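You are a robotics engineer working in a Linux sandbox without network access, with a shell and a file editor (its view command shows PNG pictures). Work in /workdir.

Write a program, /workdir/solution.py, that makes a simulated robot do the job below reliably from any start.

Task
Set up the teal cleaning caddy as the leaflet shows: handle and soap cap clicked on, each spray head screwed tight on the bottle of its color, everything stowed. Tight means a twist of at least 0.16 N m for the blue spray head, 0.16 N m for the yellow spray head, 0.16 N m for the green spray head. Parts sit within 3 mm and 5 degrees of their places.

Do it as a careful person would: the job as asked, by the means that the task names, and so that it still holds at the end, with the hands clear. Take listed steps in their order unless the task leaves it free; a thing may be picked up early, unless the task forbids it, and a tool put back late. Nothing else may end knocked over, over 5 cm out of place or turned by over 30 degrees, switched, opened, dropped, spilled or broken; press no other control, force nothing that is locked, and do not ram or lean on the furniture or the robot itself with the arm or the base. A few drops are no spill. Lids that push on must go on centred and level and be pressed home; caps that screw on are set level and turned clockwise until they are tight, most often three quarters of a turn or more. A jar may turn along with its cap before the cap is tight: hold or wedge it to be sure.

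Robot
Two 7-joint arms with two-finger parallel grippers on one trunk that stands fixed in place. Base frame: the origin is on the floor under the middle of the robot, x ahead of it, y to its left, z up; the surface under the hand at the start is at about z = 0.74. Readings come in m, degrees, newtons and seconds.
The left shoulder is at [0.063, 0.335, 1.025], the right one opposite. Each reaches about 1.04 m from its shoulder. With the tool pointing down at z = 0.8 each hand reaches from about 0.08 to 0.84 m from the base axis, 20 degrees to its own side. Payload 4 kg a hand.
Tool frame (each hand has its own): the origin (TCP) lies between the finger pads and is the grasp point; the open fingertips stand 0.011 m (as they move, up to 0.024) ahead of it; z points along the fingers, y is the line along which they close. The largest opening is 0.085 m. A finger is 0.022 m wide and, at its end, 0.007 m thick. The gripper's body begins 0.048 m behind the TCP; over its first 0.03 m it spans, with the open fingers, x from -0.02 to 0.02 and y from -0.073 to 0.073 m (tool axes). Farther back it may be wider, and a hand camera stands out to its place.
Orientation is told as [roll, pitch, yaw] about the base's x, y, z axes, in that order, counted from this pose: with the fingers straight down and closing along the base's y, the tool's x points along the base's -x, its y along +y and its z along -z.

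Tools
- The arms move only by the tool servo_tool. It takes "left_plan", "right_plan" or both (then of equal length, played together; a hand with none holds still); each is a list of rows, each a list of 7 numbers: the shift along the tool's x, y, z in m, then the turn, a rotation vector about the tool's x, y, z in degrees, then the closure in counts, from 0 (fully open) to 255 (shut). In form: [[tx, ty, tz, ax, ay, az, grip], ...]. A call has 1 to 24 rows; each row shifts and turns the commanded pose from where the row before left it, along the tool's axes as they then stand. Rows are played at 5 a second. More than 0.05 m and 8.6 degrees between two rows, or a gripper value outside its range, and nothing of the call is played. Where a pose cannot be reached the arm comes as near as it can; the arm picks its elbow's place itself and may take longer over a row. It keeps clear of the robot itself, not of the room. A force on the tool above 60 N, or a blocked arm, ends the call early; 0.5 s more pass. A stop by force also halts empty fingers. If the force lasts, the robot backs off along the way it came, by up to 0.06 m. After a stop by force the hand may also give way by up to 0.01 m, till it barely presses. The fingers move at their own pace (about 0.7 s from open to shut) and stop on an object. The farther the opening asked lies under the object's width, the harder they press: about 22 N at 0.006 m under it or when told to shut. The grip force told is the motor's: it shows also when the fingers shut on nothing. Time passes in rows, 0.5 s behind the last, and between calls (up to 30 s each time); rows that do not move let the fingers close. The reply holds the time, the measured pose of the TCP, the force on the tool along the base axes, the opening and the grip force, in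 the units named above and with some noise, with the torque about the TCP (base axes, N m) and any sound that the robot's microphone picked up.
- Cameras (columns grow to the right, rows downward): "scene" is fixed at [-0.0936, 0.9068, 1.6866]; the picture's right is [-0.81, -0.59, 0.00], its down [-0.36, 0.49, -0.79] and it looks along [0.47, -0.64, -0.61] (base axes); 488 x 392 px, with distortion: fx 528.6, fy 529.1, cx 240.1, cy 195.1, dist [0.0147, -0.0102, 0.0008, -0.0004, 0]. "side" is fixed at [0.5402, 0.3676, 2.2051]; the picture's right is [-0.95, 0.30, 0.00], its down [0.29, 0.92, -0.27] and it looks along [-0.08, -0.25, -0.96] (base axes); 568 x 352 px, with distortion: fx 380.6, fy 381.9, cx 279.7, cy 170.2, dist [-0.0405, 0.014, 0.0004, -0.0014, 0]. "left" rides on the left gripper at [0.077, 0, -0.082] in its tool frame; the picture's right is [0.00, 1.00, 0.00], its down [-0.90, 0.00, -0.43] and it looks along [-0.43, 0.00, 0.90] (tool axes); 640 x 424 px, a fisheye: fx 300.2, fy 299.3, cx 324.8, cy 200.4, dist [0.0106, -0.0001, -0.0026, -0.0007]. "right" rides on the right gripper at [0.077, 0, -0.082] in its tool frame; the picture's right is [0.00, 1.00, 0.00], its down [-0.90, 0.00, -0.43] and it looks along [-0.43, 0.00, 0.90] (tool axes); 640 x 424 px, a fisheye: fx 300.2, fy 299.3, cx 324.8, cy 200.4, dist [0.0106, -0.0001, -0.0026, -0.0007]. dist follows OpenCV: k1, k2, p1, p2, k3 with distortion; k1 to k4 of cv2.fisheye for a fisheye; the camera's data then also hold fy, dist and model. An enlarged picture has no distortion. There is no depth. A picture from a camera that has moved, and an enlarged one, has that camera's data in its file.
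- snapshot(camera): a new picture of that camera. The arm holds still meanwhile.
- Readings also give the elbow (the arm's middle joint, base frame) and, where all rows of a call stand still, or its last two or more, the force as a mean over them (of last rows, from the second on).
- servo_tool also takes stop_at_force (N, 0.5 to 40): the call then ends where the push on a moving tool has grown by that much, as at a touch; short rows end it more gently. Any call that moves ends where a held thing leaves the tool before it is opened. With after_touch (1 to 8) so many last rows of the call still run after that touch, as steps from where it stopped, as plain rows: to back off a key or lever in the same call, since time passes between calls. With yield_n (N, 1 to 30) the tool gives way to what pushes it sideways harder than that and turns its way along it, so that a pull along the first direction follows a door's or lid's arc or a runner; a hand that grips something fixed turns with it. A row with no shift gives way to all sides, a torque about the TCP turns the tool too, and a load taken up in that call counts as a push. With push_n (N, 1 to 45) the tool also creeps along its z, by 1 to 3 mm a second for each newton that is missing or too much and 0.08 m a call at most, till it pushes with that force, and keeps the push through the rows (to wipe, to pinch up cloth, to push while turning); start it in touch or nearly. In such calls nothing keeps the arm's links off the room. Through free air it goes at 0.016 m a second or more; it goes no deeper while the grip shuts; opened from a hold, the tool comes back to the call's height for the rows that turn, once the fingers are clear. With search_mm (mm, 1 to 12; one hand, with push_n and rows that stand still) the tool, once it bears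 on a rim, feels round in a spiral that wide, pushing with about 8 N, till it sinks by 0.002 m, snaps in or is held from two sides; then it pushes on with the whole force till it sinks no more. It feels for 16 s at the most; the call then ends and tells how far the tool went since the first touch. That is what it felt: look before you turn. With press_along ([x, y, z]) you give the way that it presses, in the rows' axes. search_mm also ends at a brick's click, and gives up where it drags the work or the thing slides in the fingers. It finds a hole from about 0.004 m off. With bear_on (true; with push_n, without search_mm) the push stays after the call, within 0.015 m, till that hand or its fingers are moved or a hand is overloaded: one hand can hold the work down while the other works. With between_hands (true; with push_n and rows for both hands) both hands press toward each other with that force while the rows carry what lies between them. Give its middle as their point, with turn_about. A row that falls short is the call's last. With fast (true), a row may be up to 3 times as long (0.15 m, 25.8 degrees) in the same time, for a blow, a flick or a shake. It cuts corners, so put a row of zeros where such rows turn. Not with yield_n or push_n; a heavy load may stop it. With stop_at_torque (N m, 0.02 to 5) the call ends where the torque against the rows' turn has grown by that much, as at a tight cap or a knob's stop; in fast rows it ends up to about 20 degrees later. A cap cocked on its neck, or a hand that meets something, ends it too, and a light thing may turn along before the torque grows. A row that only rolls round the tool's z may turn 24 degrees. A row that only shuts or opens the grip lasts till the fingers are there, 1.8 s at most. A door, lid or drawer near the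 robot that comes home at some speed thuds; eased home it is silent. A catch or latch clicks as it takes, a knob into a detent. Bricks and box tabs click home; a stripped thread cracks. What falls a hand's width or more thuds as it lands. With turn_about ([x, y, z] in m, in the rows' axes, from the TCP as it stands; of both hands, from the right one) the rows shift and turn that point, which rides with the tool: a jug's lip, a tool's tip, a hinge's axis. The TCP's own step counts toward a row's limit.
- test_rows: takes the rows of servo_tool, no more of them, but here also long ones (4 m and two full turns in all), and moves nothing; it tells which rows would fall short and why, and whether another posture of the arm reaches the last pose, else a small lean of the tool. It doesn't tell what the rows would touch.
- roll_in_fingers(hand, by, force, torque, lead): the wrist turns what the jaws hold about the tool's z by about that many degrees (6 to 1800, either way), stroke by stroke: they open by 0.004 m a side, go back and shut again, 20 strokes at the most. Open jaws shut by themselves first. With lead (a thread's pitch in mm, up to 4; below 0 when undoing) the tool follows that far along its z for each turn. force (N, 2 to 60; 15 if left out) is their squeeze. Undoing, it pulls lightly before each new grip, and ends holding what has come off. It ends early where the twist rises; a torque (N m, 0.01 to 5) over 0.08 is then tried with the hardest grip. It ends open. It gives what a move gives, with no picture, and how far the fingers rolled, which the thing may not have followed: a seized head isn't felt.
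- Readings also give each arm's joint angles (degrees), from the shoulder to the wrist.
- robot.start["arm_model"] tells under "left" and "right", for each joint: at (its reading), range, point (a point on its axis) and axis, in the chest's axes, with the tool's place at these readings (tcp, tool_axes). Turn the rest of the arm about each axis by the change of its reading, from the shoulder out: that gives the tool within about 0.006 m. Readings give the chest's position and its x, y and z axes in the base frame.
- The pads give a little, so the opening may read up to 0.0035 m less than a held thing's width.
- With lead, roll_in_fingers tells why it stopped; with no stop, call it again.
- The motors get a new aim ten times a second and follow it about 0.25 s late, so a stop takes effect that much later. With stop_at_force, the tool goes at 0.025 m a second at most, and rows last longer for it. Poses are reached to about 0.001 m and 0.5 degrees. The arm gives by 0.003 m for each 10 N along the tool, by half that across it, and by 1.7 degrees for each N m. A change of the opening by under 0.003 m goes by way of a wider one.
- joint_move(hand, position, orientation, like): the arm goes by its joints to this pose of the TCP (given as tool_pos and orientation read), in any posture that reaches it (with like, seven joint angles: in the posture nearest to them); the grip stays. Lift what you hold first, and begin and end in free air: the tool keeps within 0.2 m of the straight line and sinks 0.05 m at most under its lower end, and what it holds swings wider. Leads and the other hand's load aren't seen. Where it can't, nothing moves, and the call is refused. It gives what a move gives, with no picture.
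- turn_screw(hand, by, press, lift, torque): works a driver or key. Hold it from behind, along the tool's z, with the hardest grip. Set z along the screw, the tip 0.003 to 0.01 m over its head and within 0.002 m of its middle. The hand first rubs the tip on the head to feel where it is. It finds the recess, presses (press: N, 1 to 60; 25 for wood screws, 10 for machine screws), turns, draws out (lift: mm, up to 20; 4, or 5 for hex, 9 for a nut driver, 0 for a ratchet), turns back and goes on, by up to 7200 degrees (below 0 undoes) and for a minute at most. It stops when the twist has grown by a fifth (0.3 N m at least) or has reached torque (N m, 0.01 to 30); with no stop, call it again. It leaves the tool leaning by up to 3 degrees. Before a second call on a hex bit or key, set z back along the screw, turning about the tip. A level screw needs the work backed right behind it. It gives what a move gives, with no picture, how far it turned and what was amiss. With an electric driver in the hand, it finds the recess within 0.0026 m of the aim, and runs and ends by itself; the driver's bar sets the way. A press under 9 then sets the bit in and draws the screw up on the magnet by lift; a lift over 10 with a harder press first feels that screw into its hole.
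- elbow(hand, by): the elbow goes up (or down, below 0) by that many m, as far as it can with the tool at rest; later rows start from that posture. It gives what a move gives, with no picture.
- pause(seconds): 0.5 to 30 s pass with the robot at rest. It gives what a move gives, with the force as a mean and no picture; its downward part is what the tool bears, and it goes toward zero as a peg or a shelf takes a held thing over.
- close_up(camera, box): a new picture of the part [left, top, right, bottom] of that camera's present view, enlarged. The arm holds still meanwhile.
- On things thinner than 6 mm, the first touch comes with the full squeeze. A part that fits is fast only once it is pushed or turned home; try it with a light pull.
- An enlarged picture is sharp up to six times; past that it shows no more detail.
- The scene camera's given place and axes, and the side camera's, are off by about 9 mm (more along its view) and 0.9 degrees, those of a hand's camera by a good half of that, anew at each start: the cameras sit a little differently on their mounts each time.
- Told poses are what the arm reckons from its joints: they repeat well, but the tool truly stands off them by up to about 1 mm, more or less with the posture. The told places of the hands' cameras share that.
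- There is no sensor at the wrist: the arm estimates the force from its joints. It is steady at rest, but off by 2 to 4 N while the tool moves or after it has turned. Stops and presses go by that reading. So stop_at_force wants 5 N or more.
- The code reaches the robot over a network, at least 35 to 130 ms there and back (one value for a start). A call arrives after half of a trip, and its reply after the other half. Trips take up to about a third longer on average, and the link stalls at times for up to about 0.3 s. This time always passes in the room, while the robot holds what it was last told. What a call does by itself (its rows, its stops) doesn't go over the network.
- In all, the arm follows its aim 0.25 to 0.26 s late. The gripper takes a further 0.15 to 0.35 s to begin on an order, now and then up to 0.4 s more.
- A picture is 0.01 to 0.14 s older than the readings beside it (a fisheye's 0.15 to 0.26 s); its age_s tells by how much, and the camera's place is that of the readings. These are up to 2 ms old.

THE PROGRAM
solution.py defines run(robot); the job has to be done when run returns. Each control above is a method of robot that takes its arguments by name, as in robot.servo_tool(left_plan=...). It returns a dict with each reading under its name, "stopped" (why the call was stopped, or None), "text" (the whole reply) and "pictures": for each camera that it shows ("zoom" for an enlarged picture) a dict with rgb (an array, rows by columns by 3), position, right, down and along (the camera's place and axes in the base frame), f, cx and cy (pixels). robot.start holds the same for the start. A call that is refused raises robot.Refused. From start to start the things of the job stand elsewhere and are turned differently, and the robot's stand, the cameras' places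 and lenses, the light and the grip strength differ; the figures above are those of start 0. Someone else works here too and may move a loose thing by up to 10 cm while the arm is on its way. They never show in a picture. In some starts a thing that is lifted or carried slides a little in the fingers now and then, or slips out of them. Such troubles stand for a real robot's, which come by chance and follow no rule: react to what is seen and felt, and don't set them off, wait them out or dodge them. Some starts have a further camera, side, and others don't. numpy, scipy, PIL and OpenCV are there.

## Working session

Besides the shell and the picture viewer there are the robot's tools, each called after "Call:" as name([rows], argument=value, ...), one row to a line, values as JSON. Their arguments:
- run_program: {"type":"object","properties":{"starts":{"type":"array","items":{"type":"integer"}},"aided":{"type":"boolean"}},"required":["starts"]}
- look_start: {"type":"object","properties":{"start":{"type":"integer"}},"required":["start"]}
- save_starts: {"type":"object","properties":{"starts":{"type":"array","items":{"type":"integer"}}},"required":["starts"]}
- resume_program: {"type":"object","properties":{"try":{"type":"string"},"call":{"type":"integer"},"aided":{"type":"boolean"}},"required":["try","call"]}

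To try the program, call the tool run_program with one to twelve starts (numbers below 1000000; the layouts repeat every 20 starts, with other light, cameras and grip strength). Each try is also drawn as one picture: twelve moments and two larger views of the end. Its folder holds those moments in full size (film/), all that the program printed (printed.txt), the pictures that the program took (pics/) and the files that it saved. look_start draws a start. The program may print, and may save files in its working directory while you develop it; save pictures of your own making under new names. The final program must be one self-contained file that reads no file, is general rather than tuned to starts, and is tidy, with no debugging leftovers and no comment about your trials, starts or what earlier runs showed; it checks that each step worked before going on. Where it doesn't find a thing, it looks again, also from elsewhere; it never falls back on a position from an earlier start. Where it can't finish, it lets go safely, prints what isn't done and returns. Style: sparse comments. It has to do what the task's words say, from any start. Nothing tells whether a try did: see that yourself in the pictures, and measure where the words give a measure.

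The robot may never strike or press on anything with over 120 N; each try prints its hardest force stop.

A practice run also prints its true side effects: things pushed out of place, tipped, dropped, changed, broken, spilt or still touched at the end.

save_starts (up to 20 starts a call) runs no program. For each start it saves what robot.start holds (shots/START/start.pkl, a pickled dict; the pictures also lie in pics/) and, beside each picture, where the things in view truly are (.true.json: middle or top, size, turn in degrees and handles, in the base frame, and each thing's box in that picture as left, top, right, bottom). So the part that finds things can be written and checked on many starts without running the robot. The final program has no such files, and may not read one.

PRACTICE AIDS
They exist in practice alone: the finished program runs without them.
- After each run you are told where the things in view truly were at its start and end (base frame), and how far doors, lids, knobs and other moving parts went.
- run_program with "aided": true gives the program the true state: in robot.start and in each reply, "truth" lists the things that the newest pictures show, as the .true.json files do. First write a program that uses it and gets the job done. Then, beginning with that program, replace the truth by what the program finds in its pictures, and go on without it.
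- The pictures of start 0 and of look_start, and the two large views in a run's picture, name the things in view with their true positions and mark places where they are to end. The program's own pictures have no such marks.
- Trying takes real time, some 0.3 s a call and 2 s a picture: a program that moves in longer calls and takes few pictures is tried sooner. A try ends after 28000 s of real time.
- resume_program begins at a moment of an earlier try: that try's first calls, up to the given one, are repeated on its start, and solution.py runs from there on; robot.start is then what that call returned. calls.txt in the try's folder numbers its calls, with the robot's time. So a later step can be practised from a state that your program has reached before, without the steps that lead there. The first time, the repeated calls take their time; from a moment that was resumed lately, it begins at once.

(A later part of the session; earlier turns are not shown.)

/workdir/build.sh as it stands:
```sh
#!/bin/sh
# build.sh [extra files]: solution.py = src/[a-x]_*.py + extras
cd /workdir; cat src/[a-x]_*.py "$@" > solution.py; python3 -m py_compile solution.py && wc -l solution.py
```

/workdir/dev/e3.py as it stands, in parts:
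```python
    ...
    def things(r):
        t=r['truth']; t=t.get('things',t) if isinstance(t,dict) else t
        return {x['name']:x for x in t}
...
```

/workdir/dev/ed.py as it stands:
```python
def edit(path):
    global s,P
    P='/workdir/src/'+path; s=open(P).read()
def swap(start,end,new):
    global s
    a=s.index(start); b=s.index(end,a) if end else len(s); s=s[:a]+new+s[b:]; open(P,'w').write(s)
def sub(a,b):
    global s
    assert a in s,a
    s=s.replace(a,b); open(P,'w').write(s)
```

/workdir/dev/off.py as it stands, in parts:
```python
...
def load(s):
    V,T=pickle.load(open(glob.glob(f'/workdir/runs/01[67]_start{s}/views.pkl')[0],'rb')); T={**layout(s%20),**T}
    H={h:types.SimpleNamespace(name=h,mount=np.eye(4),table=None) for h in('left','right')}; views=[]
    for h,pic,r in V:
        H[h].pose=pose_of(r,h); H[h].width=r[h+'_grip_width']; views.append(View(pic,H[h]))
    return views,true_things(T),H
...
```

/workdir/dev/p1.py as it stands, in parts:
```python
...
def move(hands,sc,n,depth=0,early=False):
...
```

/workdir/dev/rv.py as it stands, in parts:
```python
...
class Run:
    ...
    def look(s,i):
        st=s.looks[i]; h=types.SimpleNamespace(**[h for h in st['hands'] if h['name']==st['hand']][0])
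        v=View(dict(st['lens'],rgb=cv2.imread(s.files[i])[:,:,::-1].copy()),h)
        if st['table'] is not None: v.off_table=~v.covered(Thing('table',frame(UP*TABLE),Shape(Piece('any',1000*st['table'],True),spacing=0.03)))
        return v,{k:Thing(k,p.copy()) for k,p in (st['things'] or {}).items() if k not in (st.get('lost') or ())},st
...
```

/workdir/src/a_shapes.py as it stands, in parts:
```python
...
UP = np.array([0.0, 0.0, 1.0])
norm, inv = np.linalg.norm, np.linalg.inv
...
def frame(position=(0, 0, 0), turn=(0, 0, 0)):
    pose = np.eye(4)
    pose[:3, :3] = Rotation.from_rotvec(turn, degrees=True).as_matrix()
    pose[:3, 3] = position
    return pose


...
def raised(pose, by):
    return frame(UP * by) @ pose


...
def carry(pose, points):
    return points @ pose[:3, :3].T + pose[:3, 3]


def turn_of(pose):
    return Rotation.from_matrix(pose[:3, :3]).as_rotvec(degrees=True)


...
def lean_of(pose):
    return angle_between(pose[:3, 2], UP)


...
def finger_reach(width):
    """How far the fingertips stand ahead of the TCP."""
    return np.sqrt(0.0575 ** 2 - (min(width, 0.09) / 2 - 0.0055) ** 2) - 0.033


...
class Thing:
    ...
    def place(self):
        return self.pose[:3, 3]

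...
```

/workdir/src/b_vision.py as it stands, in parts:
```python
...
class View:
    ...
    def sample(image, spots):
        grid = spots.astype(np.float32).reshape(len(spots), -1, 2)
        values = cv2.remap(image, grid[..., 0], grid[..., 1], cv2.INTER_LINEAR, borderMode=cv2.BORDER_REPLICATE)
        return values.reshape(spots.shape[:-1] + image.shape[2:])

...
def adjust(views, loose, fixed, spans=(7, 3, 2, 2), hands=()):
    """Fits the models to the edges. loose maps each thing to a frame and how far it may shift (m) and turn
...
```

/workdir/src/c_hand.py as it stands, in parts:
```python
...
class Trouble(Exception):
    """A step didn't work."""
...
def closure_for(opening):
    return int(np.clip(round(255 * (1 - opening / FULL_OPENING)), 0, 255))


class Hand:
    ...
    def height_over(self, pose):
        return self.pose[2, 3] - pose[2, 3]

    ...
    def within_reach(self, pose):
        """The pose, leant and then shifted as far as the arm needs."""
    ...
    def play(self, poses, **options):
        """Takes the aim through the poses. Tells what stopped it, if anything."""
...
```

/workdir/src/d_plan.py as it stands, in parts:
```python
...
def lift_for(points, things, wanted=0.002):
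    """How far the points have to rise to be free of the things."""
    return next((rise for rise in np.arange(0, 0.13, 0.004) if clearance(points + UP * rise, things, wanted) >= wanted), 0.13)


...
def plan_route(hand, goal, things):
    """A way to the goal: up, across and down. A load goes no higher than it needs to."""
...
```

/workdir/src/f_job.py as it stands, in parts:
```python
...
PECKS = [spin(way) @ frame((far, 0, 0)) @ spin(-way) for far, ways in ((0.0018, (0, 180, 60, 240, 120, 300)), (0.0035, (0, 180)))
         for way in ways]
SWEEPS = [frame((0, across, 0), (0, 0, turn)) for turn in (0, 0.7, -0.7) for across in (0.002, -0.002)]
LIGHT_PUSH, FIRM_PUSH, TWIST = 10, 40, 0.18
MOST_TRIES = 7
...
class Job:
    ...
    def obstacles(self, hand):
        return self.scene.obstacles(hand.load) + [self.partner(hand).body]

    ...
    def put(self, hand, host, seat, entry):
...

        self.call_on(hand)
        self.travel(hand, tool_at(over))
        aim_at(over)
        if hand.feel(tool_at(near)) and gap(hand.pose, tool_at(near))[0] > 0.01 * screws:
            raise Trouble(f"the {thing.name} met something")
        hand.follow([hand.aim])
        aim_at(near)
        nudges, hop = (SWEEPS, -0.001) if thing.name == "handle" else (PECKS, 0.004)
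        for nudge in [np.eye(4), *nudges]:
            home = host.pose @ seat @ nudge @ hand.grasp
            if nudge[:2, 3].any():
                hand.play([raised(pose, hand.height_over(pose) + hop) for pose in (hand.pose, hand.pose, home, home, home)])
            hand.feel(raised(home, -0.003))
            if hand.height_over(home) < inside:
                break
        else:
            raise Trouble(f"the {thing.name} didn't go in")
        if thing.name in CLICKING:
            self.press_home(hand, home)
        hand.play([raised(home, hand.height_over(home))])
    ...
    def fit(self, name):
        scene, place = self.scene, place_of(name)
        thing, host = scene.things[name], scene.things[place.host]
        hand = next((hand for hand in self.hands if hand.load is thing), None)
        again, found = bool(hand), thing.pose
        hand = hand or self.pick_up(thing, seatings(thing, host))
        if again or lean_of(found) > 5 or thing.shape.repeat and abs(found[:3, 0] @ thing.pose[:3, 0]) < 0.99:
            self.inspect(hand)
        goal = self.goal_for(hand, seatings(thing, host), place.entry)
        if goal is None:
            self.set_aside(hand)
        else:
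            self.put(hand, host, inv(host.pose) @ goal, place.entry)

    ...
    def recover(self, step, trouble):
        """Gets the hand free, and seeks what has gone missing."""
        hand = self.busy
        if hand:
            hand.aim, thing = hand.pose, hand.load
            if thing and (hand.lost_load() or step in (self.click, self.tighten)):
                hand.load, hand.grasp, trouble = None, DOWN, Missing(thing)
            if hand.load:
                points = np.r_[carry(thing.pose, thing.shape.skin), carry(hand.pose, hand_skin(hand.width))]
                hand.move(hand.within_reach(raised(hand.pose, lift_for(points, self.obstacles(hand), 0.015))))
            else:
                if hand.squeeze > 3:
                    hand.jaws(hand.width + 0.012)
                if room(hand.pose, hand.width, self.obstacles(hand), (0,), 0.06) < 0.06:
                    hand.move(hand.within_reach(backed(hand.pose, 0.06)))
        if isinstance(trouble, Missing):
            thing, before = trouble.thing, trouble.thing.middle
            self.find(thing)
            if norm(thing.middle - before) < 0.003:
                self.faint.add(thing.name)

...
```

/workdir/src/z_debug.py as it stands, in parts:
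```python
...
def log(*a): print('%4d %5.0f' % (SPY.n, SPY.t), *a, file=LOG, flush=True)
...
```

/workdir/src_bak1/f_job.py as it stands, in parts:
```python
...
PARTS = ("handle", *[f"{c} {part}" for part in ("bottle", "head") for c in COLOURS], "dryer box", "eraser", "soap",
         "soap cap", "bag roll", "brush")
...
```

```bash
cd /workdir && for s in 92 82 86; do echo == $s; grep -n "FIT handle" runs/029_start$s/log.txt | head -1 | cut -d: -f1 | xargs -I{} sh -c "tail -n +{} runs/029_start$s/log.txt | sed '/FIT blue bottle/q'" | grep -E "slide_of|check_load|inspect|feel|TROUBLE|press|heard" | cut -c1-175 | sed -E 's/ +/ /g'; done
```

```text
== 92
 43 139 feel right [ 449.8 -333.5 909. ] 10 -> False z 908.1 lag [ 0.1 0.2 -0.9] w 44.5/0 F [ 0.6 -1.6 0.6]
 52 152 slide_of handle -> 0.001633 
 52 152 TROUBLE the handle has slid
 59 169 check_load right -> None err [-0.3 -0.9 -0.6] yaw -0.2 tilt 0.2/1
 59 169 inspect right -> 0.6167 handle base [-0.7 0.1 0.4] turn [-0.1 -0.2 -0.1] err [-0.7 -0.9 -1.1] yaw -0.1 tilt 0.2/1
 62 176 slide_of handle -> 0.0008705 
 62 176 check_load right -> None err [ 0.1 -1.6 -1.2] yaw 0.3 tilt 0.1/0
 64 179 feel right [511. 65.2 969.1] -> False z 968.9 lag [ 0.1 -0.5 -0.2] w 14.0/39 F [-0.5 0.6 -0.8]
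 66 180 slide_of handle -> 0.001077 
 66 180 check_load right -> None err [ 1. -1.9 -0.9] yaw 0.3 tilt 0.1/0
 68 186 heard: snap
 68 186 feel right [511.2 64.9 904.1] -> True z 906.7 lag [0. 0. 0.] w 14.0/39 F [ 0.2 -2.8 -1.3]
== 82
 18 66 feel right [ 648.1 -385.4 909.3] 10 -> False z 908.5 lag [ 0.4 0.2 -0.8] w 44.4/0 F [ 0. -1. 1.6]
 25 76 slide_of handle -> 0.001077 
 25 76 check_load right -> None err [ 0.6 0.6 -0.7] yaw 0.0 tilt 0.1/1
 27 79 feel right [511.2 -35.1 968.8] -> False z 968.8 lag [ 0.1 -0.5 0. ] w 13.9/31 F [ 0.4 0.9 -0.4]
 29 80 slide_of handle -> 0.001382 
 29 80 TROUBLE the handle has slid
 36 96 check_load right -> None err [0.8 0.4 0.1] yaw -0.3 tilt 0.1/0
 36 96 inspect right -> 0.7268 handle base [-0.1 0.2 1. ] turn [-0.1 0.1 0. ] err [ 0.7 0.3 -0.9] yaw -0.3 tilt 0.1/0
 40 104 slide_of handle -> 0.0007812 
 40 104 check_load right -> None err [ 0.8 0.8 -1.4] yaw 0.2 tilt 0.2/0
 44 110 feel right [511.1 -35. 969.7] -> False z 969.6 lag [-0.6 0.1 -0.1] w 13.9/31 F [ 0.3 -0.5 0. ]
 46 111 slide_of handle -> 0.0008334 
 46 111 check_load right -> None err [ 0.3 0.2 -0.7] yaw 0.2 tilt 0.2/0
 48 116 heard: snap
 48 116 feel right [511.1 -34.9 904.7] -> True z 906.8 lag [0. 0. 0.] w 13.9/31 F [-0.4 -1. 0.6]
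== 86
 18 68 feel right [ 532.1 -412.6 909.3] 10 -> False z 908.8 lag [ 0.4 -0.1 -0.5] w 44.4/0 F [-0.2 -1.5 -0.7]
 26 79 slide_of handle -> 0.001229 
 26 79 TROUBLE the handle has slid
 32 94 check_load right -> None err [ 1.8 -0.8 0.1] yaw 0.0 tilt 0.3/1
 32 94 inspect right -> 0.638 handle base [-1.5 0. 1.5] turn [-0. 0.2 0. ] err [-0.1 -0.8 -1.4] yaw -0.0 tilt 0.5/1
 35 101 slide_of handle -> 0.001164 
 35 101 check_load right -> None err [ 0. -0.9 -2.1] yaw 0.1 tilt 0.2/1
 37 104 feel right [561.5 17.4 970.4] -> False z 970.4 lag [ 0.4 -0.4 0. ] w 14.1/26 F [ 0.1 1.3 -1.3]
 39 105 slide_of handle -> 0.001329 
 39 105 check_load right -> None err [ 0.5 -0.2 -1.3] yaw 0.1 tilt 0.2/1
 41 110 heard: snap
 41 110 feel right [561.4 17.2 905.3] -> False z 907.2 lag [-0.2 -0.8 1.9] w 14.1/25 F [-1.6 -1.2 3.8]
```

```bash
cd /workdir/dev && export OMP_NUM_THREADS=1 OPENBLAS_NUM_THREADS=1 && cat v2.py && K=2 COLS=2 BOX=170,60,480,424 python3 v2.py 029_84:22 029_84:29 029_84:84 029_92:66
```

```text
"""v2.py RUN:call ... crops of looks (env BOX,K,COLS,RAW)"""
from rv import *
ims=[]; k=float(os.environ.get('K',1)); a,b,c,d=map(int,os.environ.get('BOX','0,0,640,424').split(',')); runs={}
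for x in sys.argv[1:]:
    r,n=x.split(':'); r=os.path.basename(glob.glob('/workdir/runs/'+r.replace('_','_start'))[0]); R=runs.setdefault(r,Run(r))
    i=[j for j,l in enumerate(R.looks) if l['n']>=int(n)][0]; v,T,st=R.look(i)
    im=draw(v,[] if os.environ.get('RAW') else list(T.values()),k=2)[2*b:2*d,2*a:2*c]; im=cv2.resize(im,None,fx=k/2,fy=k/2,interpolation=cv2.INTER_AREA)
    cv2.putText(im,'%s:%d'%(r[-3:],st['n']),(3,14),0,0.5,(0,255,255),1); ims.append(im)
cv2.imwrite('/workdir/dev/t.png',mont(ims,int(os.environ.get('COLS',4))))
```

View /workdir/dev/t.png

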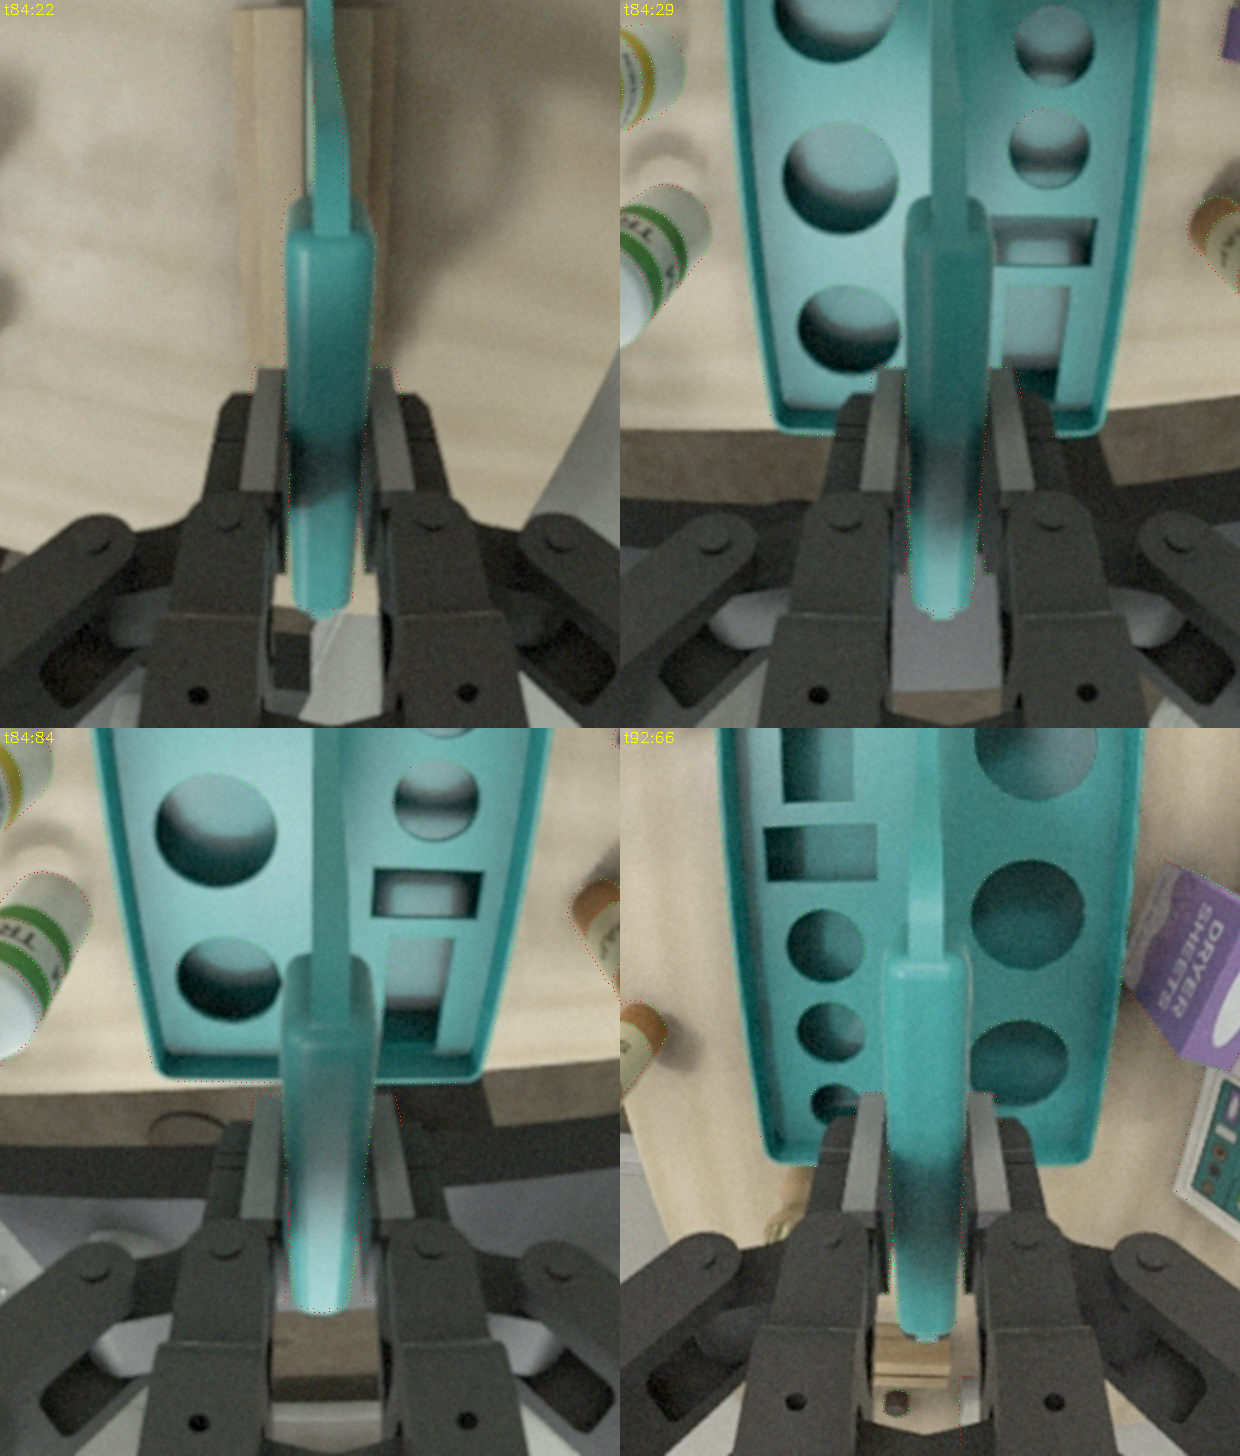

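```bash
cd /workdir/dev && export OMP_NUM_THREADS=1 OPENBLAS_NUM_THREADS=1 && cat rv.py | head -30 && cat > q11.py <<'E'
from rv import *
np.set_printoptions(precision=2,suppress=True,linewidth=200)
for d in sorted(glob.glob('/workdir/runs/02[789]_start*')):
    r=os.path.basename(d); R=Run(r); out=[]
    for i,l in enumerate(R.looks):
        h=[x for x in l['hands'] if x['name']==l['hand']][0]
        if h['load']!='handle': continue
        v,T,st=R.look(i); t=T['handle']; tw=Thing('handle',t.pose); pads=v.tool@frame(UP*(finger_reach(.014)-.008))
        adjust([v],{tw:(pads,(.0005,.0003,.001,1,.2,.5))},[],(4,3,2,2))
        dd=inv(pads)@tw.pose@inv(t.pose)@pads; ends=[carry(inv(t.pose)@tw.pose,np.array([x,0,0]))[1]*1000 for x in(-.13,.13)]
        tr=st['truth'].get('caddy handle',{})
        out.append('%d z%.0f t%.2f y%.2f e%.1f,%.1f T%s'%(st['n'],1000*v.tool[2,3],turn_of(dd)[0],turn_of(dd)[2],*ends,tr.get('tilt')))
    print(r[:3]+r[-2:],' | '.join(out))
E
python3 q11.py
```

```text
"""replay of looks: R=Run('019_start2'); v,T,st=R.look(i)"""
from off import *
import os,json
class Run:
    def __init__(s,name):
        s.dir=f'/workdir/runs/{name}'; s.steps,s.looks=pickle.load(open(s.dir+'/state.pkl','rb'))
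        s.files=sorted(f for f in glob.glob(s.dir+'/pics/*.png') if not os.path.basename(f).startswith('000') and ('left' in f or 'right' in f))[-len(s.looks):]
    def index(s,n): return [l['n'] for l in s.looks].index(n)
    def look(s,i):
        st=s.looks[i]; h=types.SimpleNamespace(**[h for h in st['hands'] if h['name']==st['hand']][0])
        v=View(dict(st['lens'],rgb=cv2.imread(s.files[i])[:,:,::-1].copy()),h)
        if st['table'] is not None: v.off_table=~v.covered(Thing('table',frame(UP*TABLE),Shape(Piece('any',1000*st['table'],True),spacing=0.03)))
        return v,{k:Thing(k,p.copy()) for k,p in (st['things'] or {}).items() if k not in (st.get('lost') or ())},st
if __name__=='__main__':
    R=Run(sys.argv[1]); k=float(os.environ.get('K',1)); ims=[]
    for n in sys.argv[2:]:
        v,T,st=R.look(R.index(int(n))); im=draw(v,list(T.values()) if not os.environ.get('RAW') else [],k=2)
        if os.environ.get('BOX'): a,b,c,d=[2*int(x) for x in os.environ['BOX'].split(',')]; im=im[b:d,a:c]
        im=cv2.resize(im,None,fx=k/2,fy=k/2,interpolation=cv2.INTER_AREA) if k!=2 else im.copy()
        cv2.putText(im,n,(3,14),0,0.5,(0,255,255),1); ims.append(im)
    cv2.imwrite('/workdir/dev/t.png',mont(ims,int(os.environ.get('COLS',2))))
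02760 22 z909 t0.44 y0.24 e-0.6,-1.7 T1 | 25 z987 t-0.00 y0.04 e0.1,-0.1 T1 | 29 z969 t-0.00 y0.06 e0.1,-0.1 T1 | 51 z1123 t0.03 y0.09 e0.1,-0.3 T5 | 55 z990 t0.13 y0.02 e-0.3,-0.4 T0 | 71 z1125 t0.07 y0.12 e0.1,-0.5 T0 | 76 z989 t0.13 y-0.02 e-0.4,-0.3 T0 | 80 z970 t0.13 y0.00 e-0.3,-0.3 T0
02768 22 z910 t0.26 y0.02 e-0.8,-0.4 T1 | 25 z989 t0.08 y0.02 e-0.2,-0.2 T0 | 30 z1124 t0.07 y-0.00 e-0.2,-0.1 T0 | 35 z993 t0.07 y0.00 e-0.2,-0.1 T0 | 39 z975 t0.02 y0.02 e-0.0,-0.1 T0
02773 22 z910 t0.64 y0.10 e-1.7,-1.7 T1 | 25 z990 t0.45 y-0.01 e-1.4,-1.0 T1 | 29 z970 t0.37 y-0.02 e-1.1,-0.8 T0
02776 22 z910 t0.46 y0.07 e-1.2,-1.2 T1 | 25 z989 t0.36 y-0.02 e-1.1,-0.8 T1 | 29 z970 t0.29 y-0.01 e-0.9,-0.7 T0
02880 22 z909 t0.42 y0.28 e-0.4,-1.7 T1 | 27 z988 t-0.07 y0.03 e0.2,0.1 T0 | 31 z970 t-0.06 y0.04 e0.2,0.0 T0
02888 22 z910 t0.25 y0.06 e-0.7,-0.5 T1 | 25 z990 t0.18 y-0.02 e-0.6,-0.2 T1 | 29 z970 t0.15 y-0.00 e-0.5,-0.2 T1
02893 23 z910 t0.50 y-0.11 e-1.6,-0.8 T1 | 28 z990 t0.30 y-0.12 e-1.1,-0.4 T1 | 36 z971 t0.15 y-0.08 e-0.6,-0.2 T1
02896 22 z910 t0.23 y-0.02 e-0.7,-0.5 T1 | 25 z989 t0.16 y-0.01 e-0.5,-0.3 T1 | 29 z970 t0.10 y-0.01 e-0.3,-0.2 T0
02982 22 z909 t0.86 y0.28 e-1.5,-2.8 T1 | 25 z988 t0.15 y0.02 e-0.4,-0.5 T1 | 29 z969 t0.06 y0.06 e-0.0,-0.3 T0 | 34 z1124 t0.27 y0.06 e-0.6,-0.9 T0 | 40 z988 t-0.05 y0.05 e0.2,-0.0 T0 | 46 z970 t-0.09 y0.08 e0.4,0.0 T0
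02984 22 z909 t0.58 y0.16 e-1.1,-1.8 T1 | 25 z989 t0.16 y-0.01 e-0.4,-0.4 T1 | 29 z969 t0.12 y0.01 e-0.3,-0.3 T1 | 50 z1124 t0.23 y0.13 e-0.2,-0.8 T13 | 54 z988 t0.21 y0.02 e-0.4,-0.7 T0 | 73 z1094 t0.27 y0.07 e-0.4,-1.0 T0 | 80 z988 t0.28 y-0.03 e-0.7,-0.8 T0 | 84 z969 t0.36 y-0.10 e-1.1,-1.0 T0
02986 23 z909 t0.65 y0.17 e-1.2,-2.0 T1 | 26 z988 t0.20 y-0.01 e-0.5,-0.5 T1 | 30 z1123 t0.18 y0.12 e-0.2,-0.8 T1 | 35 z989 t0.10 y0.03 e-0.2,-0.3 T1 | 39 z970 t0.05 y0.06 e0.0,-0.3 T1
02992 47 z908 t0.39 y-0.01 e-1.0,-1.0 T1 | 52 z987 t0.18 y-0.05 e-0.6,-0.3 T1 | 57 z1123 t0.11 y-0.09 e-0.6,-0.2 T1 | 62 z988 t0.10 y-0.01 e-0.3,-0.2 T0 | 66 z969 t0.05 y0.02 e-0.1,-0.1 T0
```

```bash
cd /workdir && for r in runs/02[5-9]_start*; do echo "== $r: $(sed '/FIT blue bottle/q' $r/log.txt | sed -n '/FIT handle/,$p' | grep -E "check_load|inspect|feel.*True|measure caddy|snap" | sed -E 's/ +/ /g; s/ lag.*//; s/.*check_load.*err/H/; s/.*measure caddy.*err/C/; s/.*inspect.*turn/INSP/; s/.*feel.*True/STOP/; s/.*heard.*/snap/; s/yaw [-0-9.]+ //' | awk '/STOP/{print prev2; print prev; print; n++; prev="";prev2=""; next} /INSP/{print "INSP"} /^[HC]/{prev2=prev; prev=$0} /snap/{print}' | tr '\n' ' ' | cut -c1-330)"; done
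```

```text
== runs/025_start61: INSP snap 
== runs/025_start63: INSP snap 
== runs/025_start64: INSP snap 
== runs/025_start65: INSP snap 
== runs/026_start66: 
== runs/026_start67: C [-0.6 0.5 -0.4] tilt 0.0/0 H [ 0.3 -0.3 0.4] tilt 0.3/0 STOP INSP snap 
== runs/026_start69: 
== runs/026_start72: INSP snap 
== runs/027_start60: C [-0.8 -0.4 -0.6] tilt 0.0/0 H [ 0.8 -0.6 0.1] tilt 0.1/1 STOP   STOP   STOP   STOP   STOP   STOP   STOP INSP INSP C [-0.8 -0.1 -0.6] tilt 0.0/0 H [-0.2 -1.1 -1.5] tilt 0.1/0 STOP   STOP snap 
== runs/027_start68: INSP snap 
== runs/027_start73: snap 
== runs/027_start76: snap 
== runs/028_start80: snap 
== runs/028_start88: C [-0.5 0.4 0. ] tilt 0.0/0 H [ 0.7 -0.4 0.2] tilt 0.1/1 STOP z 954.5   STOP z 936.1   STOP z 932.4 snap 
== runs/028_start93: snap 
== runs/028_start96: snap 
== runs/029_start82: INSP snap C [ 0.1 -0.1 -0.3] tilt 0.0/0 H [ 0.3 0.2 -0.7] tilt 0.2/0 STOP z 906.8 
== runs/029_start84: C [ 0. -0.5 -0.4] tilt 0.0/0 H [ 1.8 -1. -0.9] tilt 0.2/1 STOP z 942.0   STOP z 941.8   STOP z 941.4   STOP z 941.0   STOP z 940.8   STOP z 932.3   STOP z 932.1 INSP INSP snap 
== runs/029_start86: INSP snap 
== runs/029_start92: INSP snap C [ 0.2 -0.8 -0.3] tilt 0.0/0 H [ 1. -1.9 -0.9] tilt 0.1/0 STOP z 906.7 
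```

```bash
cd /workdir && f(){ sed -n "$2p" runs/029_start$1/log.txt | grep -v note | cut -c1-175 | sed -E 's/ +/ /g'; echo; }; f 92 170,192; f 92 403,432; f 92 512,524; f 84 516,526
```

```text
 120 270 FIT green bottle
 120 270 plan_move green bottle 0.036 0.02 -> (0.13 left pitch 0 w 27 open 57 roll -5) 
 121 277 travel left [357.5 191.4 925.3] -> None [ 12. 13. -15. 118. 4. 50. 0.]
 122 277 measure green bottle 0.3 -> (0.6688 251) by [ 0.7 -1.2 -0.1] 0.0 err [-1.8 0.1 0.3] yaw 0.0 tilt 0.0/0
 124 281 feel left [358.2 190.1 881.2] 10 -> False z 880.8 lag [ 0.2 0.2 -0.4] w 57.1/0 F [-2. 0.7 0.3]
 126 282 measure green bottle 0.3 -> (0.5876 328) by [ 0.1 0.2 -0.1] -0.0 err [-1.6 0.3 0.2] yaw 0.0 tilt 0.0/0
 127 284 jaws left 0 -> None z 881.0 lag [ 0.3 0.2 -0.2] w 26.0/39 F [-2.2 0.5 0.5]
 131 293 travel left [556. -14.9 944.6] -> None [ 29. 46. -14. 57. 10. 78. -11.]
 132 293 measure caddy 0.42 -> (0.7264 186) by [-0.1 0.2 -0. ] 0.0 err [-2.4 1.2 -1.3] yaw 0.1 tilt 0.0/0
 132 293 slide_of green bottle -> 0.004286 
 132 293 TROUBLE the green bottle has slid
 132 293 RECOVER 
 133 295 FIT green bottle
 134 299 travel left [ 480.1 50. 1100.8] -> None [ 28. 28. -11. 61. 5. 92. -37.]
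 135 304 travel right [ 480.3 -159. 1139.7] -> None [ -8. 18. 3. 91. -52. 88. -69.]
 137 304 PARK right
 138 309 travel right [ 420. -480. 1150.] -> None [-18. 10. 6. 76. -1. 94. 1.]
 138 309 check_load left -> None err [0.3 0.1 5.3] yaw 0.0 tilt 0.1/1
 138 309 inspect left -> 0.7289 green bottle base [-3.5 -0.2 4.8] turn [ 0.1 -1.9 0. ] err [-0.9 0.2 0.5] yaw 0.0 tilt 1.8/1
 141 316 travel left [554.8 -14.1 949.4] -> None [ 28. 44. -15. 61. 11. 74. -12.]
 142 316 measure caddy 0.42 -> (0.7476 192) by [-0.4 0.2 -0. ] -0.1 err [-2.8 1.5 -1.3] yaw 0.1 tilt 0.0/0
 142 316 slide_of green bottle -> 0.0002775 
 142 316 check_load left -> None err [-1.3 1.1 0.3] yaw 0.0 tilt 0.3/1

 311 681 PARK right
 314 691 travel right [ 420. -480. 1150.] -> None [-5. 10. 23. 77. -4. 94. 5.]
 317 700 travel left [641.3 51.1 889.4] -> None [26. 63. 6. 31. -6. 94. -7.]
 318 700 measure dryer box 0.3 -> (0.5007 99) by [ 0.7 0.2 -0.2] -0.7 err [-1.7 0.4 -0. ] yaw 0.2 tilt 0.0/0
 320 704 feel left [642. 51.2 834.9] 10 -> False z 834.2 lag [-0.5 -0. -0.7] w 85.1/0 F [-1.3 -0.1 0.2]
 322 705 measure dryer box 0.3 -> (0.4903 101) by [-0.4 0. -0.6] 0.7 err [-2.1 0.4 -0.7] yaw 0.9 tilt 0.0/0
 323 707 jaws left 0.0668 -> None z 834.6 lag [-0.4 -0. -0.3] w 69.7/6 F [-1.3 0.7 0.4]
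 324 708 jaws left 0.06555 -> None z 834.8 lag [-0.3 -0. -0.1] w 69.2/10 F [-1.4 0.8 0.2]
 330 723 travel left [457.8 157.2 899.2] -> None [ 10. 24. -22. 109. 18. 43. 138.]
 331 723 measure caddy 0.42 -> (0.7157 169) by [-0.4 1.2 -0. ] 0.1 err [-0.4 0.1 -1.6] yaw 0.7 tilt 0.0/0
 331 723 slide_of dryer box -> 0.004 
 331 723 TROUBLE the dryer box has slid
 331 723 RECOVER 
 332 725 FIT dryer box
 335 736 travel left [ 480.8 50. 1025.9] -> None [ 36. 33. 10. 65. -9. 89. -27.]
 337 742 travel right [ 479.7 -158.5 1092. ] -> None [ 6. 21. 22. 97. -57. 88. -59.]
 339 742 PARK right
 340 747 travel right [ 420. -480. 1150.] -> None [-4. 10. 24. 76. -4. 94. 5.]
 340 747 check_load left -> None err [0.7 0.6 9.5] yaw 0.2 tilt 0.2/3
 340 747 inspect left -> 0.399 dryer box base [-2.6 -0. 10. ] turn [ 0. -2.3 -0. ] err [-1.3 0.6 -0.1] yaw 0.2 tilt 2.5/3
 340 747 SET_ASIDE left
 341 753 travel left [500.6 299.9 870.5] -> None [12. 33. 12. 97. -6. 56. 12.]
 341 753 LOWER left
 342 756 stopped: stopped in row 8 (left hand): touch
 342 756 feel left [500.6 299.9 837.3] -> True z 844.4 lag [0. 0. 0.] w 69.2/10 F [1.2 0.8 1. ]
 344 758 jaws left 0.0762 -> None z 844.5 lag [0.1 0. 0.1] w 76.4/0 F [1.4 1.3 0.7]
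 345 760 FIND dryer box
 348 765 travel left [ 577.5 299.5 1063.5] -> None [10. 32. 14. 60. -7. 92. 2.]
 352 772 travel left [ 499.9 222. 1063.5] -> None [12. 21. -7. 78. 6. 83. 71.]
 357 782 travel left [ 499.9 377. 1063.5] -> None [ 12. 20. 31. 82. -14. 83. -71.]

 435 915 PARK left
 437 928 travel left [ 420. 520. 1150.] -> None [-18. 13. 13. 73. -3. 95. 3.]
 439 934 travel right [ 480.4 -439.6 808.7] -> None [ -3. 36. 17. 108. -15. 39. 24.]
 440 934 measure soap cap 0.3 -> (0.6147 71) by [-0.5 0.4 -0. ] 0.0 err [-0.2 -0.2 -0.4] yaw 0.0 tilt 0.1/0
 442 937 feel right [ 479.9 -439.2 767.6] 10 -> False z 767.7 lag [-0.5 0.5 0.1] w 55.7/0 F [0.6 0.6 0.3]
 446 941 measure soap cap 0.3 -> (0.5562 92) by [-0.2 -0.1 -0. ] -0.0 err [-0.4 -0.3 -0.4] yaw 0.0 tilt 0.1/0
 447 943 jaws right 0 -> None z 767.9 lag [-0.5 0.6 0.3] w 25.5/39 F [0.8 0.3 0.7]
 450 950 travel right [455.8 54.6 897.5] -> None [ 47. 40. 5. 77. -4. 64. -12.]
 451 950 measure caddy 0.42 -> (0.4076 125) by [0. 0. 0.] -0.0 err [-1.8 1.3 -1.7] yaw 0.5 tilt 0.0/0
 451 950 TROUBLE the caddy isn't where it was
 451 950 RECOVER 
 452 952 FIND caddy
 452 952 PARK right

 431 844 measure caddy -> (0.5879 111) by [-0.2 0.2 -0. ] 0.1 err [ 1. 0.4 -0.6] yaw 0.3 tilt 0.0/0
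 431 844 measure soap cap -> (0.516 72) by [-0. -0.1 -0. ] 0.0 err [-0.3 -0.1 -0.6] yaw 0.0 tilt 0.0/0
 431 844 FIT bag roll
 431 844 plan_move bag roll 0.036 0.02 -> (0.8207 right pitch 8 w 34 open 64 roll -111) 
 433 858 travel right [ 745.7 -195.3 883.6] -> None [ 12. 61. 15. 36. -21. 82. -107.]
 434 858 measure bag roll 0.3 -> (0.4682 144) by [-0.4 -2. -0. ] 0.0 err [0.7 0.3 0.3] yaw 0.0 tilt 0.0/0
 436 862 feel right [ 745.3 -197.3 836.1] 10 -> False z 836.1 lag [ 0.2 0.3 -0. ] w 63.5/0 F [-0.6 -2.6 0.1]
 438 863 measure bag roll 0.3 -> (0.2966 165) by [0. 0. 0.] 0.0 err [0.7 0.3 0.3] yaw 0.0 tilt 0.0/0
 438 863 TROUBLE the bag roll isn't where it was
 438 863 RECOVER 
 439 864 FIND bag roll
```

```bash
cd /workdir && python3 - <<'E'
import sys; sys.path.insert(0,'dev')
from ed import *
edit('f_job.py')
sub('''SWEEPS = [frame((0, across, 0), (0, 0, turn)) for turn in (0, 0.7, -0.7) for across in (0.002, -0.002)]
''','')
sub('''        nudges, hop = (SWEEPS, -0.001) if thing.name == "handle" else (PECKS, 0.004)
        for nudge in [np.eye(4), *nudges]:''','''        for nudge in [np.eye(4), *PECKS]:''')
sub('hand.height_over(pose) + hop)','hand.height_over(pose) + 0.004)')
sub('''        if again or lean_of(found) > 5 or thing.shape.repeat and abs(found[:3, 0] @ thing.pose[:3, 0]) < 0.99:
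''','''        twisted = thing.shape.repeat and abs(found[:3, 0] @ thing.pose[:3, 0]) < 0.99
        if again or twisted or lean_of(found) > 5 or name == "handle":
''')
sub('''                hand.move(hand.within_reach(raised(hand.pose, lift_for(points, self.obstacles(hand), 0.015))))''',
'''                hand.move(hand.within_reach(raised(hand.pose, lift_for(points, self.obstacles(hand), 0.015) + 0.03)))''')
E
cat > dev/x4.py <<'E'

# forced drops: in each start a few parts are let fall once on their way to the caddy
import random
_travel, _drop = Job.travel, {}
def _dropping(self, hand, goal):
    if not _drop:
        rnd = _drop['rnd'] = random.Random(int(1e6 * self.scene.things['caddy'].place[0]))
        _drop['names'] = set(rnd.sample([n for n in PARTS if n not in globals().get('NODROP', ())], globals().get('DROPS', 3)))
        log('DROPPLAN', _drop['names'])
    if hand.load and hand.load.name in _drop['names']:
        _drop['names'].remove(hand.load.name)
        path = plan_route(hand, hand.within_reach(goal), self.obstacles(hand))
        k = int(len(path) * _drop['rnd'].uniform(0.05, 0.7)); keep = hand.closure
        hand.play(path[:k + 1]); hand.closure = closure_for(hand.width + 0.01); hand.play(path[k:k + 3])
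        log('DROPPED', hand.load.name, 'frac %.2f' % (k / len(path)), 1000 * hand.load.middle, 'lowest', round(1000 * carry(hand.load.pose, hand.load.shape.corners)[:, 2].min()))
        hand.closure = keep; hand.play([hand.aim] * 4)
        raise Trouble('forced drop')
    return _travel(self, hand, goal)
Job.travel = _dropping
E
sh build.sh src/z_debug.py dev/x4.py; grep -h -B3 -A6 "left the tool\|leaves" runs/025_start64/log.txt | cut -c1-220 | head -20
```

```text
2058 solution.py
 142   270   measure blue head 0.3 -> (0.5169 165) by [-0.4  0.2 -0.1] 0.2 err [-0.4 -0.8  0.1] yaw 0.0 tilt 0.0/0
 143   272   jaws left 0 -> None lag [ 0.4 -0.3  0. ] w 19.7/26 F [1.4 1.5 0.9]
 145   275   check_load left None -> None err [ -0.5  -0.2 107.8] yaw -0.2 tilt 0.2/0
 146   278   stopped: stopped in row 14 (left hand): the held thing left the tool
 146   278   heard: thud
 146   278 TROUBLE stopped in row 14 (left hand): the held thing left the tool; the commanded pose is now the measured one
 146   278 RECOVER 
 146   278 TROUBLE the blue head isn't where it was
 147   279   jaws left 0.012 -> None lag [ 1.3  2.  -0.1] w 11.9/0 F [ 1.5  0.4 -0.8]
 148   281 FIND blue head
 149   285   travel left [ 566.7  222.6 1083.4] -> None [  4.  34.   1.  54. -15.  99. -64.]
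 150   285 TROUBLE no clear way for the left hand
```

Call:
run_program(starts=[87,89,90,91], aided=true)

```text
start 87: the program ran to its end; ended at 1380 s after 652 calls; force stops 0; side effects: none; picture: runs/030_start87/film.png
truly, at the start (base frame, m): cleaning caddy middle [0.638, 0.104, 0.77], turned -84.0 degrees; blue spray bottle middle [0.48, -0.035, 0.808], turned 33.0 degrees; yellow spray bottle middle [0.466, 0.184, 0.808], turned 132.0 degrees; green spray bottle middle [0.485, 0.296, 0.808], turned -77.0 degrees; dryer sheet box middle [0.603, -0.164, 0.79], turned 19.0 degrees; eraser pad middle [0.72, -0.117, 0.787], turned 92.0 degrees; soap bottle middle [0.459, 0.11, 0.791], turned -88.0 degrees; trash bag roll middle [0.661, -0.098, 0.787], turned 88.0 degrees; scrub brush middle [0.498, -0.347, 0.789], turned -154.0 degrees; caddy handle middle [0.67, -0.315, 0.826], turned -27.0 degrees; blue spray head middle [0.603, 0.471, 0.84], turned -118.0 degrees; yellow spray head middle [0.678, 0.431, 0.84], turned -118.0 degrees; green spray head middle [0.753, 0.391, 0.84], turned -118.0 degrees; soap cap middle [0.503, -0.208, 0.75], turned -133.0 degrees
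truly, at the end (base frame, m): cleaning caddy middle [0.638, 0.108, 0.77], turned -85.0 degrees; blue spray bottle middle [0.677, 0.194, 0.812], turned 69.0 degrees; yellow spray bottle middle [0.686, 0.112, 0.812], turned 157.0 degrees; green spray bottle middle [0.694, 0.03, 0.812], turned -94.0 degrees; dryer sheet box middle [0.579, 0.194, 0.794], turned -85.0 degrees; eraser pad middle [0.586, 0.134, 0.791], turned 95.0 degrees; soap bottle middle [0.588, 0.087, 0.795], turned -85.0 degrees; trash bag roll middle [0.593, 0.042, 0.791], turned -72.0 degrees; scrub brush middle [0.599, -0.005, 0.793], turned -74.0 degrees; caddy handle middle [0.638, 0.108, 0.825], turned 95.0 degrees; blue spray head middle [0.69, 0.195, 0.845], turned -174.0 degrees; yellow spray head middle [0.699, 0.114, 0.845], turned -175.0 degrees; green spray head middle [0.707, 0.031, 0.845], turned -174.0 degrees; soap cap middle [0.588, 0.087, 0.844], turned -147.0 degrees
The caddy is set up.

start 89: the program ran to its end; ended at 1336 s after 618 calls; force stops 0; side effects: none; picture: runs/030_start89/film.png
truly, at the start (base frame, m): cleaning caddy middle [0.497, -0.104, 0.77], turned -91.0 degrees; blue spray bottle middle [0.703, 0.231, 0.808], turned -71.0 degrees; yellow spray bottle middle [0.575, 0.108, 0.808], turned 36.0 degrees; green spray bottle middle [0.418, 0.124, 0.808], turned 168.0 degrees; dryer sheet box middle [0.477, -0.595, 0.79], turned 28.0 degrees; eraser pad middle [0.548, -0.367, 0.787], turned -141.0 degrees; soap bottle middle [0.378, -0.334, 0.791], turned 53.0 degrees; trash bag roll middle [0.714, -0.341, 0.787], turned 142.0 degrees; scrub brush middle [0.642, -0.192, 0.789], turned 67.0 degrees; caddy handle middle [0.498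, -0.464, 0.826], turned -8.0 degrees; blue spray head middle [0.396, 0.33, 0.84], turned -101.0 degrees; yellow spray head middle [0.479, 0.313, 0.84], turned -101.0 degrees; green spray head middle [0.562, 0.296, 0.84], turned -101.0 degrees; soap cap middle [0.354, -0.085, 0.75], turned -9.0 degrees; slotted holder middle [0.498, -0.462, 0.758], turned -98.0 degrees; leaflet middle [0.78, -0.063, 0.873], turned -89.0 degrees
truly, at the end (base frame, m): cleaning caddy middle [0.501, -0.104, 0.77], turned -91.0 degrees; blue spray bottle middle [0.55, -0.025, 0.812], turned -73.0 degrees; yellow spray bottle middle [0.549, -0.107, 0.812], turned 65.0 degrees; green spray bottle middle [0.548, -0.188, 0.812], turned 166.0 degrees; dryer sheet box middle [0.453, -0.012, 0.794], turned 89.0 degrees; eraser pad middle [0.451, -0.074, 0.791], turned 89.0 degrees; soap bottle middle [0.452, -0.119, 0.795], turned 81.0 degrees; trash bag roll middle [0.45, -0.165, 0.791], turned -42.0 degrees; scrub brush middle [0.45, -0.211, 0.793], turned 125.0 degrees; caddy handle middle [0.501, -0.104, 0.825], turned 88.0 degrees; blue spray head middle [0.563, -0.025, 0.845], turned 179.0 degrees; yellow spray head middle [0.563, -0.108, 0.845], turned 179.0 degrees; green spray head middle [0.561, -0.188, 0.845], turned 178.0 degrees; soap cap middle [0.452, -0.119, 0.844], turned -34.0 degrees; slotted holder middle [0.498, -0.463, 0.758], turned -98.0 degrees; drying stand middle [0.476, 0.3, 0.8], turned -101.0 degrees
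The caddy is set up.

start 90: the program ran to its end; ended at 6795 s after 2415 calls; force stops 0; side effects: kit green on the floor; kit green head on the floor; picture: runs/030_start90/film.png
truly, at the start (base frame, m): cleaning caddy middle [0.622, 0.007, 0.77], turned 88.0 degrees; blue spray bottle middle [0.591, 0.293, 0.808], turned 61.0 degrees; yellow spray bottle middle [0.425, 0.244, 0.808], turned 173.0 degrees; green spray bottle middle [0.533, 0.193, 0.808], turned -91.0 degrees; dryer sheet box middle [0.605, -0.417, 0.79], turned 179.0 degrees; eraser pad middle [0.579, -0.193, 0.787], turned 60.0 degrees; soap bottle middle [0.471, 0.097, 0.791], turned 67.0 degrees; trash bag roll middle [0.47, 0.015, 0.787], turned -122.0 degrees; scrub brush middle [0.653, -0.211, 0.789], turned 177.0 degrees; caddy handle middle [0.616, -0.324, 0.826], turned -10.0 degrees; blue spray head middle [0.582, 0.407, 0.84], turned -83.0 degrees; yellow spray head middle [0.666, 0.418, 0.84], turned -83.0 degrees; green spray head middle [0.75, 0.428, 0.84], turned -83.0 degrees; soap cap middle [0.484, -0.185, 0.75], turned -110.0 degrees; drying stand middle [0.668, 0.404, 0.8], turned -83.0 degrees; slotted holder middle [0.617, -0.322, 0.758], turned -100.0 degrees
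truly, at the end (base frame, m): cleaning caddy middle [0.389, 0.488, 0.77], turned 138.0 degrees; blue spray bottle middle [0.417, 0.397, 0.812], turned 110.0 degrees; yellow spray bottle middle [0.356, 0.453, 0.812], turned -139.0 degrees; green spray bottle middle [-0.246, 0.598, 0.026], turned -115.0 degrees; dryer sheet box middle [0.49, 0.465, 0.794], turned -42.0 degrees; eraser pad middle [0.444, 0.505, 0.791], turned 138.0 degrees; soap bottle middle [0.411, 0.535, 0.795], turned 4.0 degrees; trash bag roll middle [0.376, 0.569, 0.791], turned 51.0 degrees; scrub brush middle [0.343, 0.598, 0.793], turned -148.0 degrees; caddy handle middle [0.389, 0.488, 0.825], turned 138.0 degrees; blue spray head middle [0.408, 0.387, 0.845], turned 48.0 degrees; yellow spray head middle [0.488, 0.162, 0.763], turned 81.0 degrees; green spray head middle [-0.282, 0.601, 0.021], turned 65.0 degrees; soap cap middle [0.411, 0.535, 0.844], turned -34.0 degrees
Not done: green bottle, yellow head, green head.

start 91: the program ran to its end; ended at 4601 s after 1457 calls; force stops 0; side effects: kit yellow on the floor; kit eraser on the floor; picture: runs/030_start91/film.png
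truly, at the start (base frame, m): cleaning caddy middle [0.556, 0.108, 0.77], turned -94.0 degrees; blue spray bottle middle [0.813, 0.468, 0.808], turned -49.0 degrees; yellow spray bottle middle [0.401, 0.124, 0.808], turned -21.0 degrees; green spray bottle middle [0.579, 0.357, 0.808], turned -178.0 degrees; dryer sheet box middle [0.739, -0.168, 0.79], turned -137.0 degrees; eraser pad middle [0.433, -0.101, 0.787], turned 126.0 degrees; soap bottle middle [0.439, -0.203, 0.791], turned -178.0 degrees; trash bag roll middle [0.547, -0.404, 0.787], turned 27.0 degrees; scrub brush middle [0.699, -0.02, 0.789], turned -85.0 degrees; caddy handle middle [0.534, -0.294, 0.826], turned 0.0 degrees; blue spray head middle [0.475, 0.463, 0.84], turned -88.0 degrees; yellow spray head middle [0.56, 0.466, 0.84], turned -88.0 degrees; green spray head middle [0.645, 0.468, 0.84], turned -88.0 degrees; soap cap middle [0.663, -0.111, 0.75], turned -136.0 degrees; slotted holder middle [0.534, -0.293, 0.758], turned -90.0 degrees
truly, at the end (base frame, m): cleaning caddy middle [0.557, 0.108, 0.77], turned -94.0 degrees; blue spray bottle middle [0.609, 0.187, 0.812], turned -79.0 degrees; yellow spray bottle middle [0.572, 0.536, 0.026], turned -149.0 degrees; green spray bottle middle [0.6, 0.022, 0.812], turned 156.0 degrees; dryer sheet box middle [0.512, 0.201, 0.794], turned 85.0 degrees; soap bottle middle [0.504, 0.095, 0.795], turned -31.0 degrees; trash bag roll middle [0.503, 0.05, 0.791], turned -156.0 degrees; scrub brush middle [0.659, 0.042, 0.756], turned -7.0 degrees; caddy handle middle [0.557, 0.108, 0.825], turned 86.0 degrees; blue spray head middle [0.622, 0.186, 0.845], turned 177.0 degrees; yellow spray head middle [0.56, 0.466, 0.84], turned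 -88.0 degrees; green spray head middle [0.613, 0.021, 0.845], turned 176.0 degrees; soap cap middle [0.504, 0.095, 0.844], turned -140.0 degrees; drying stand middle [0.56, 0.453, 0.8], turned -88.0 degrees; slotted holder middle [0.533, -0.294, 0.758], turned -90.0 degrees
Not done: yellow bottle, yellow head, eraser, brush.
```

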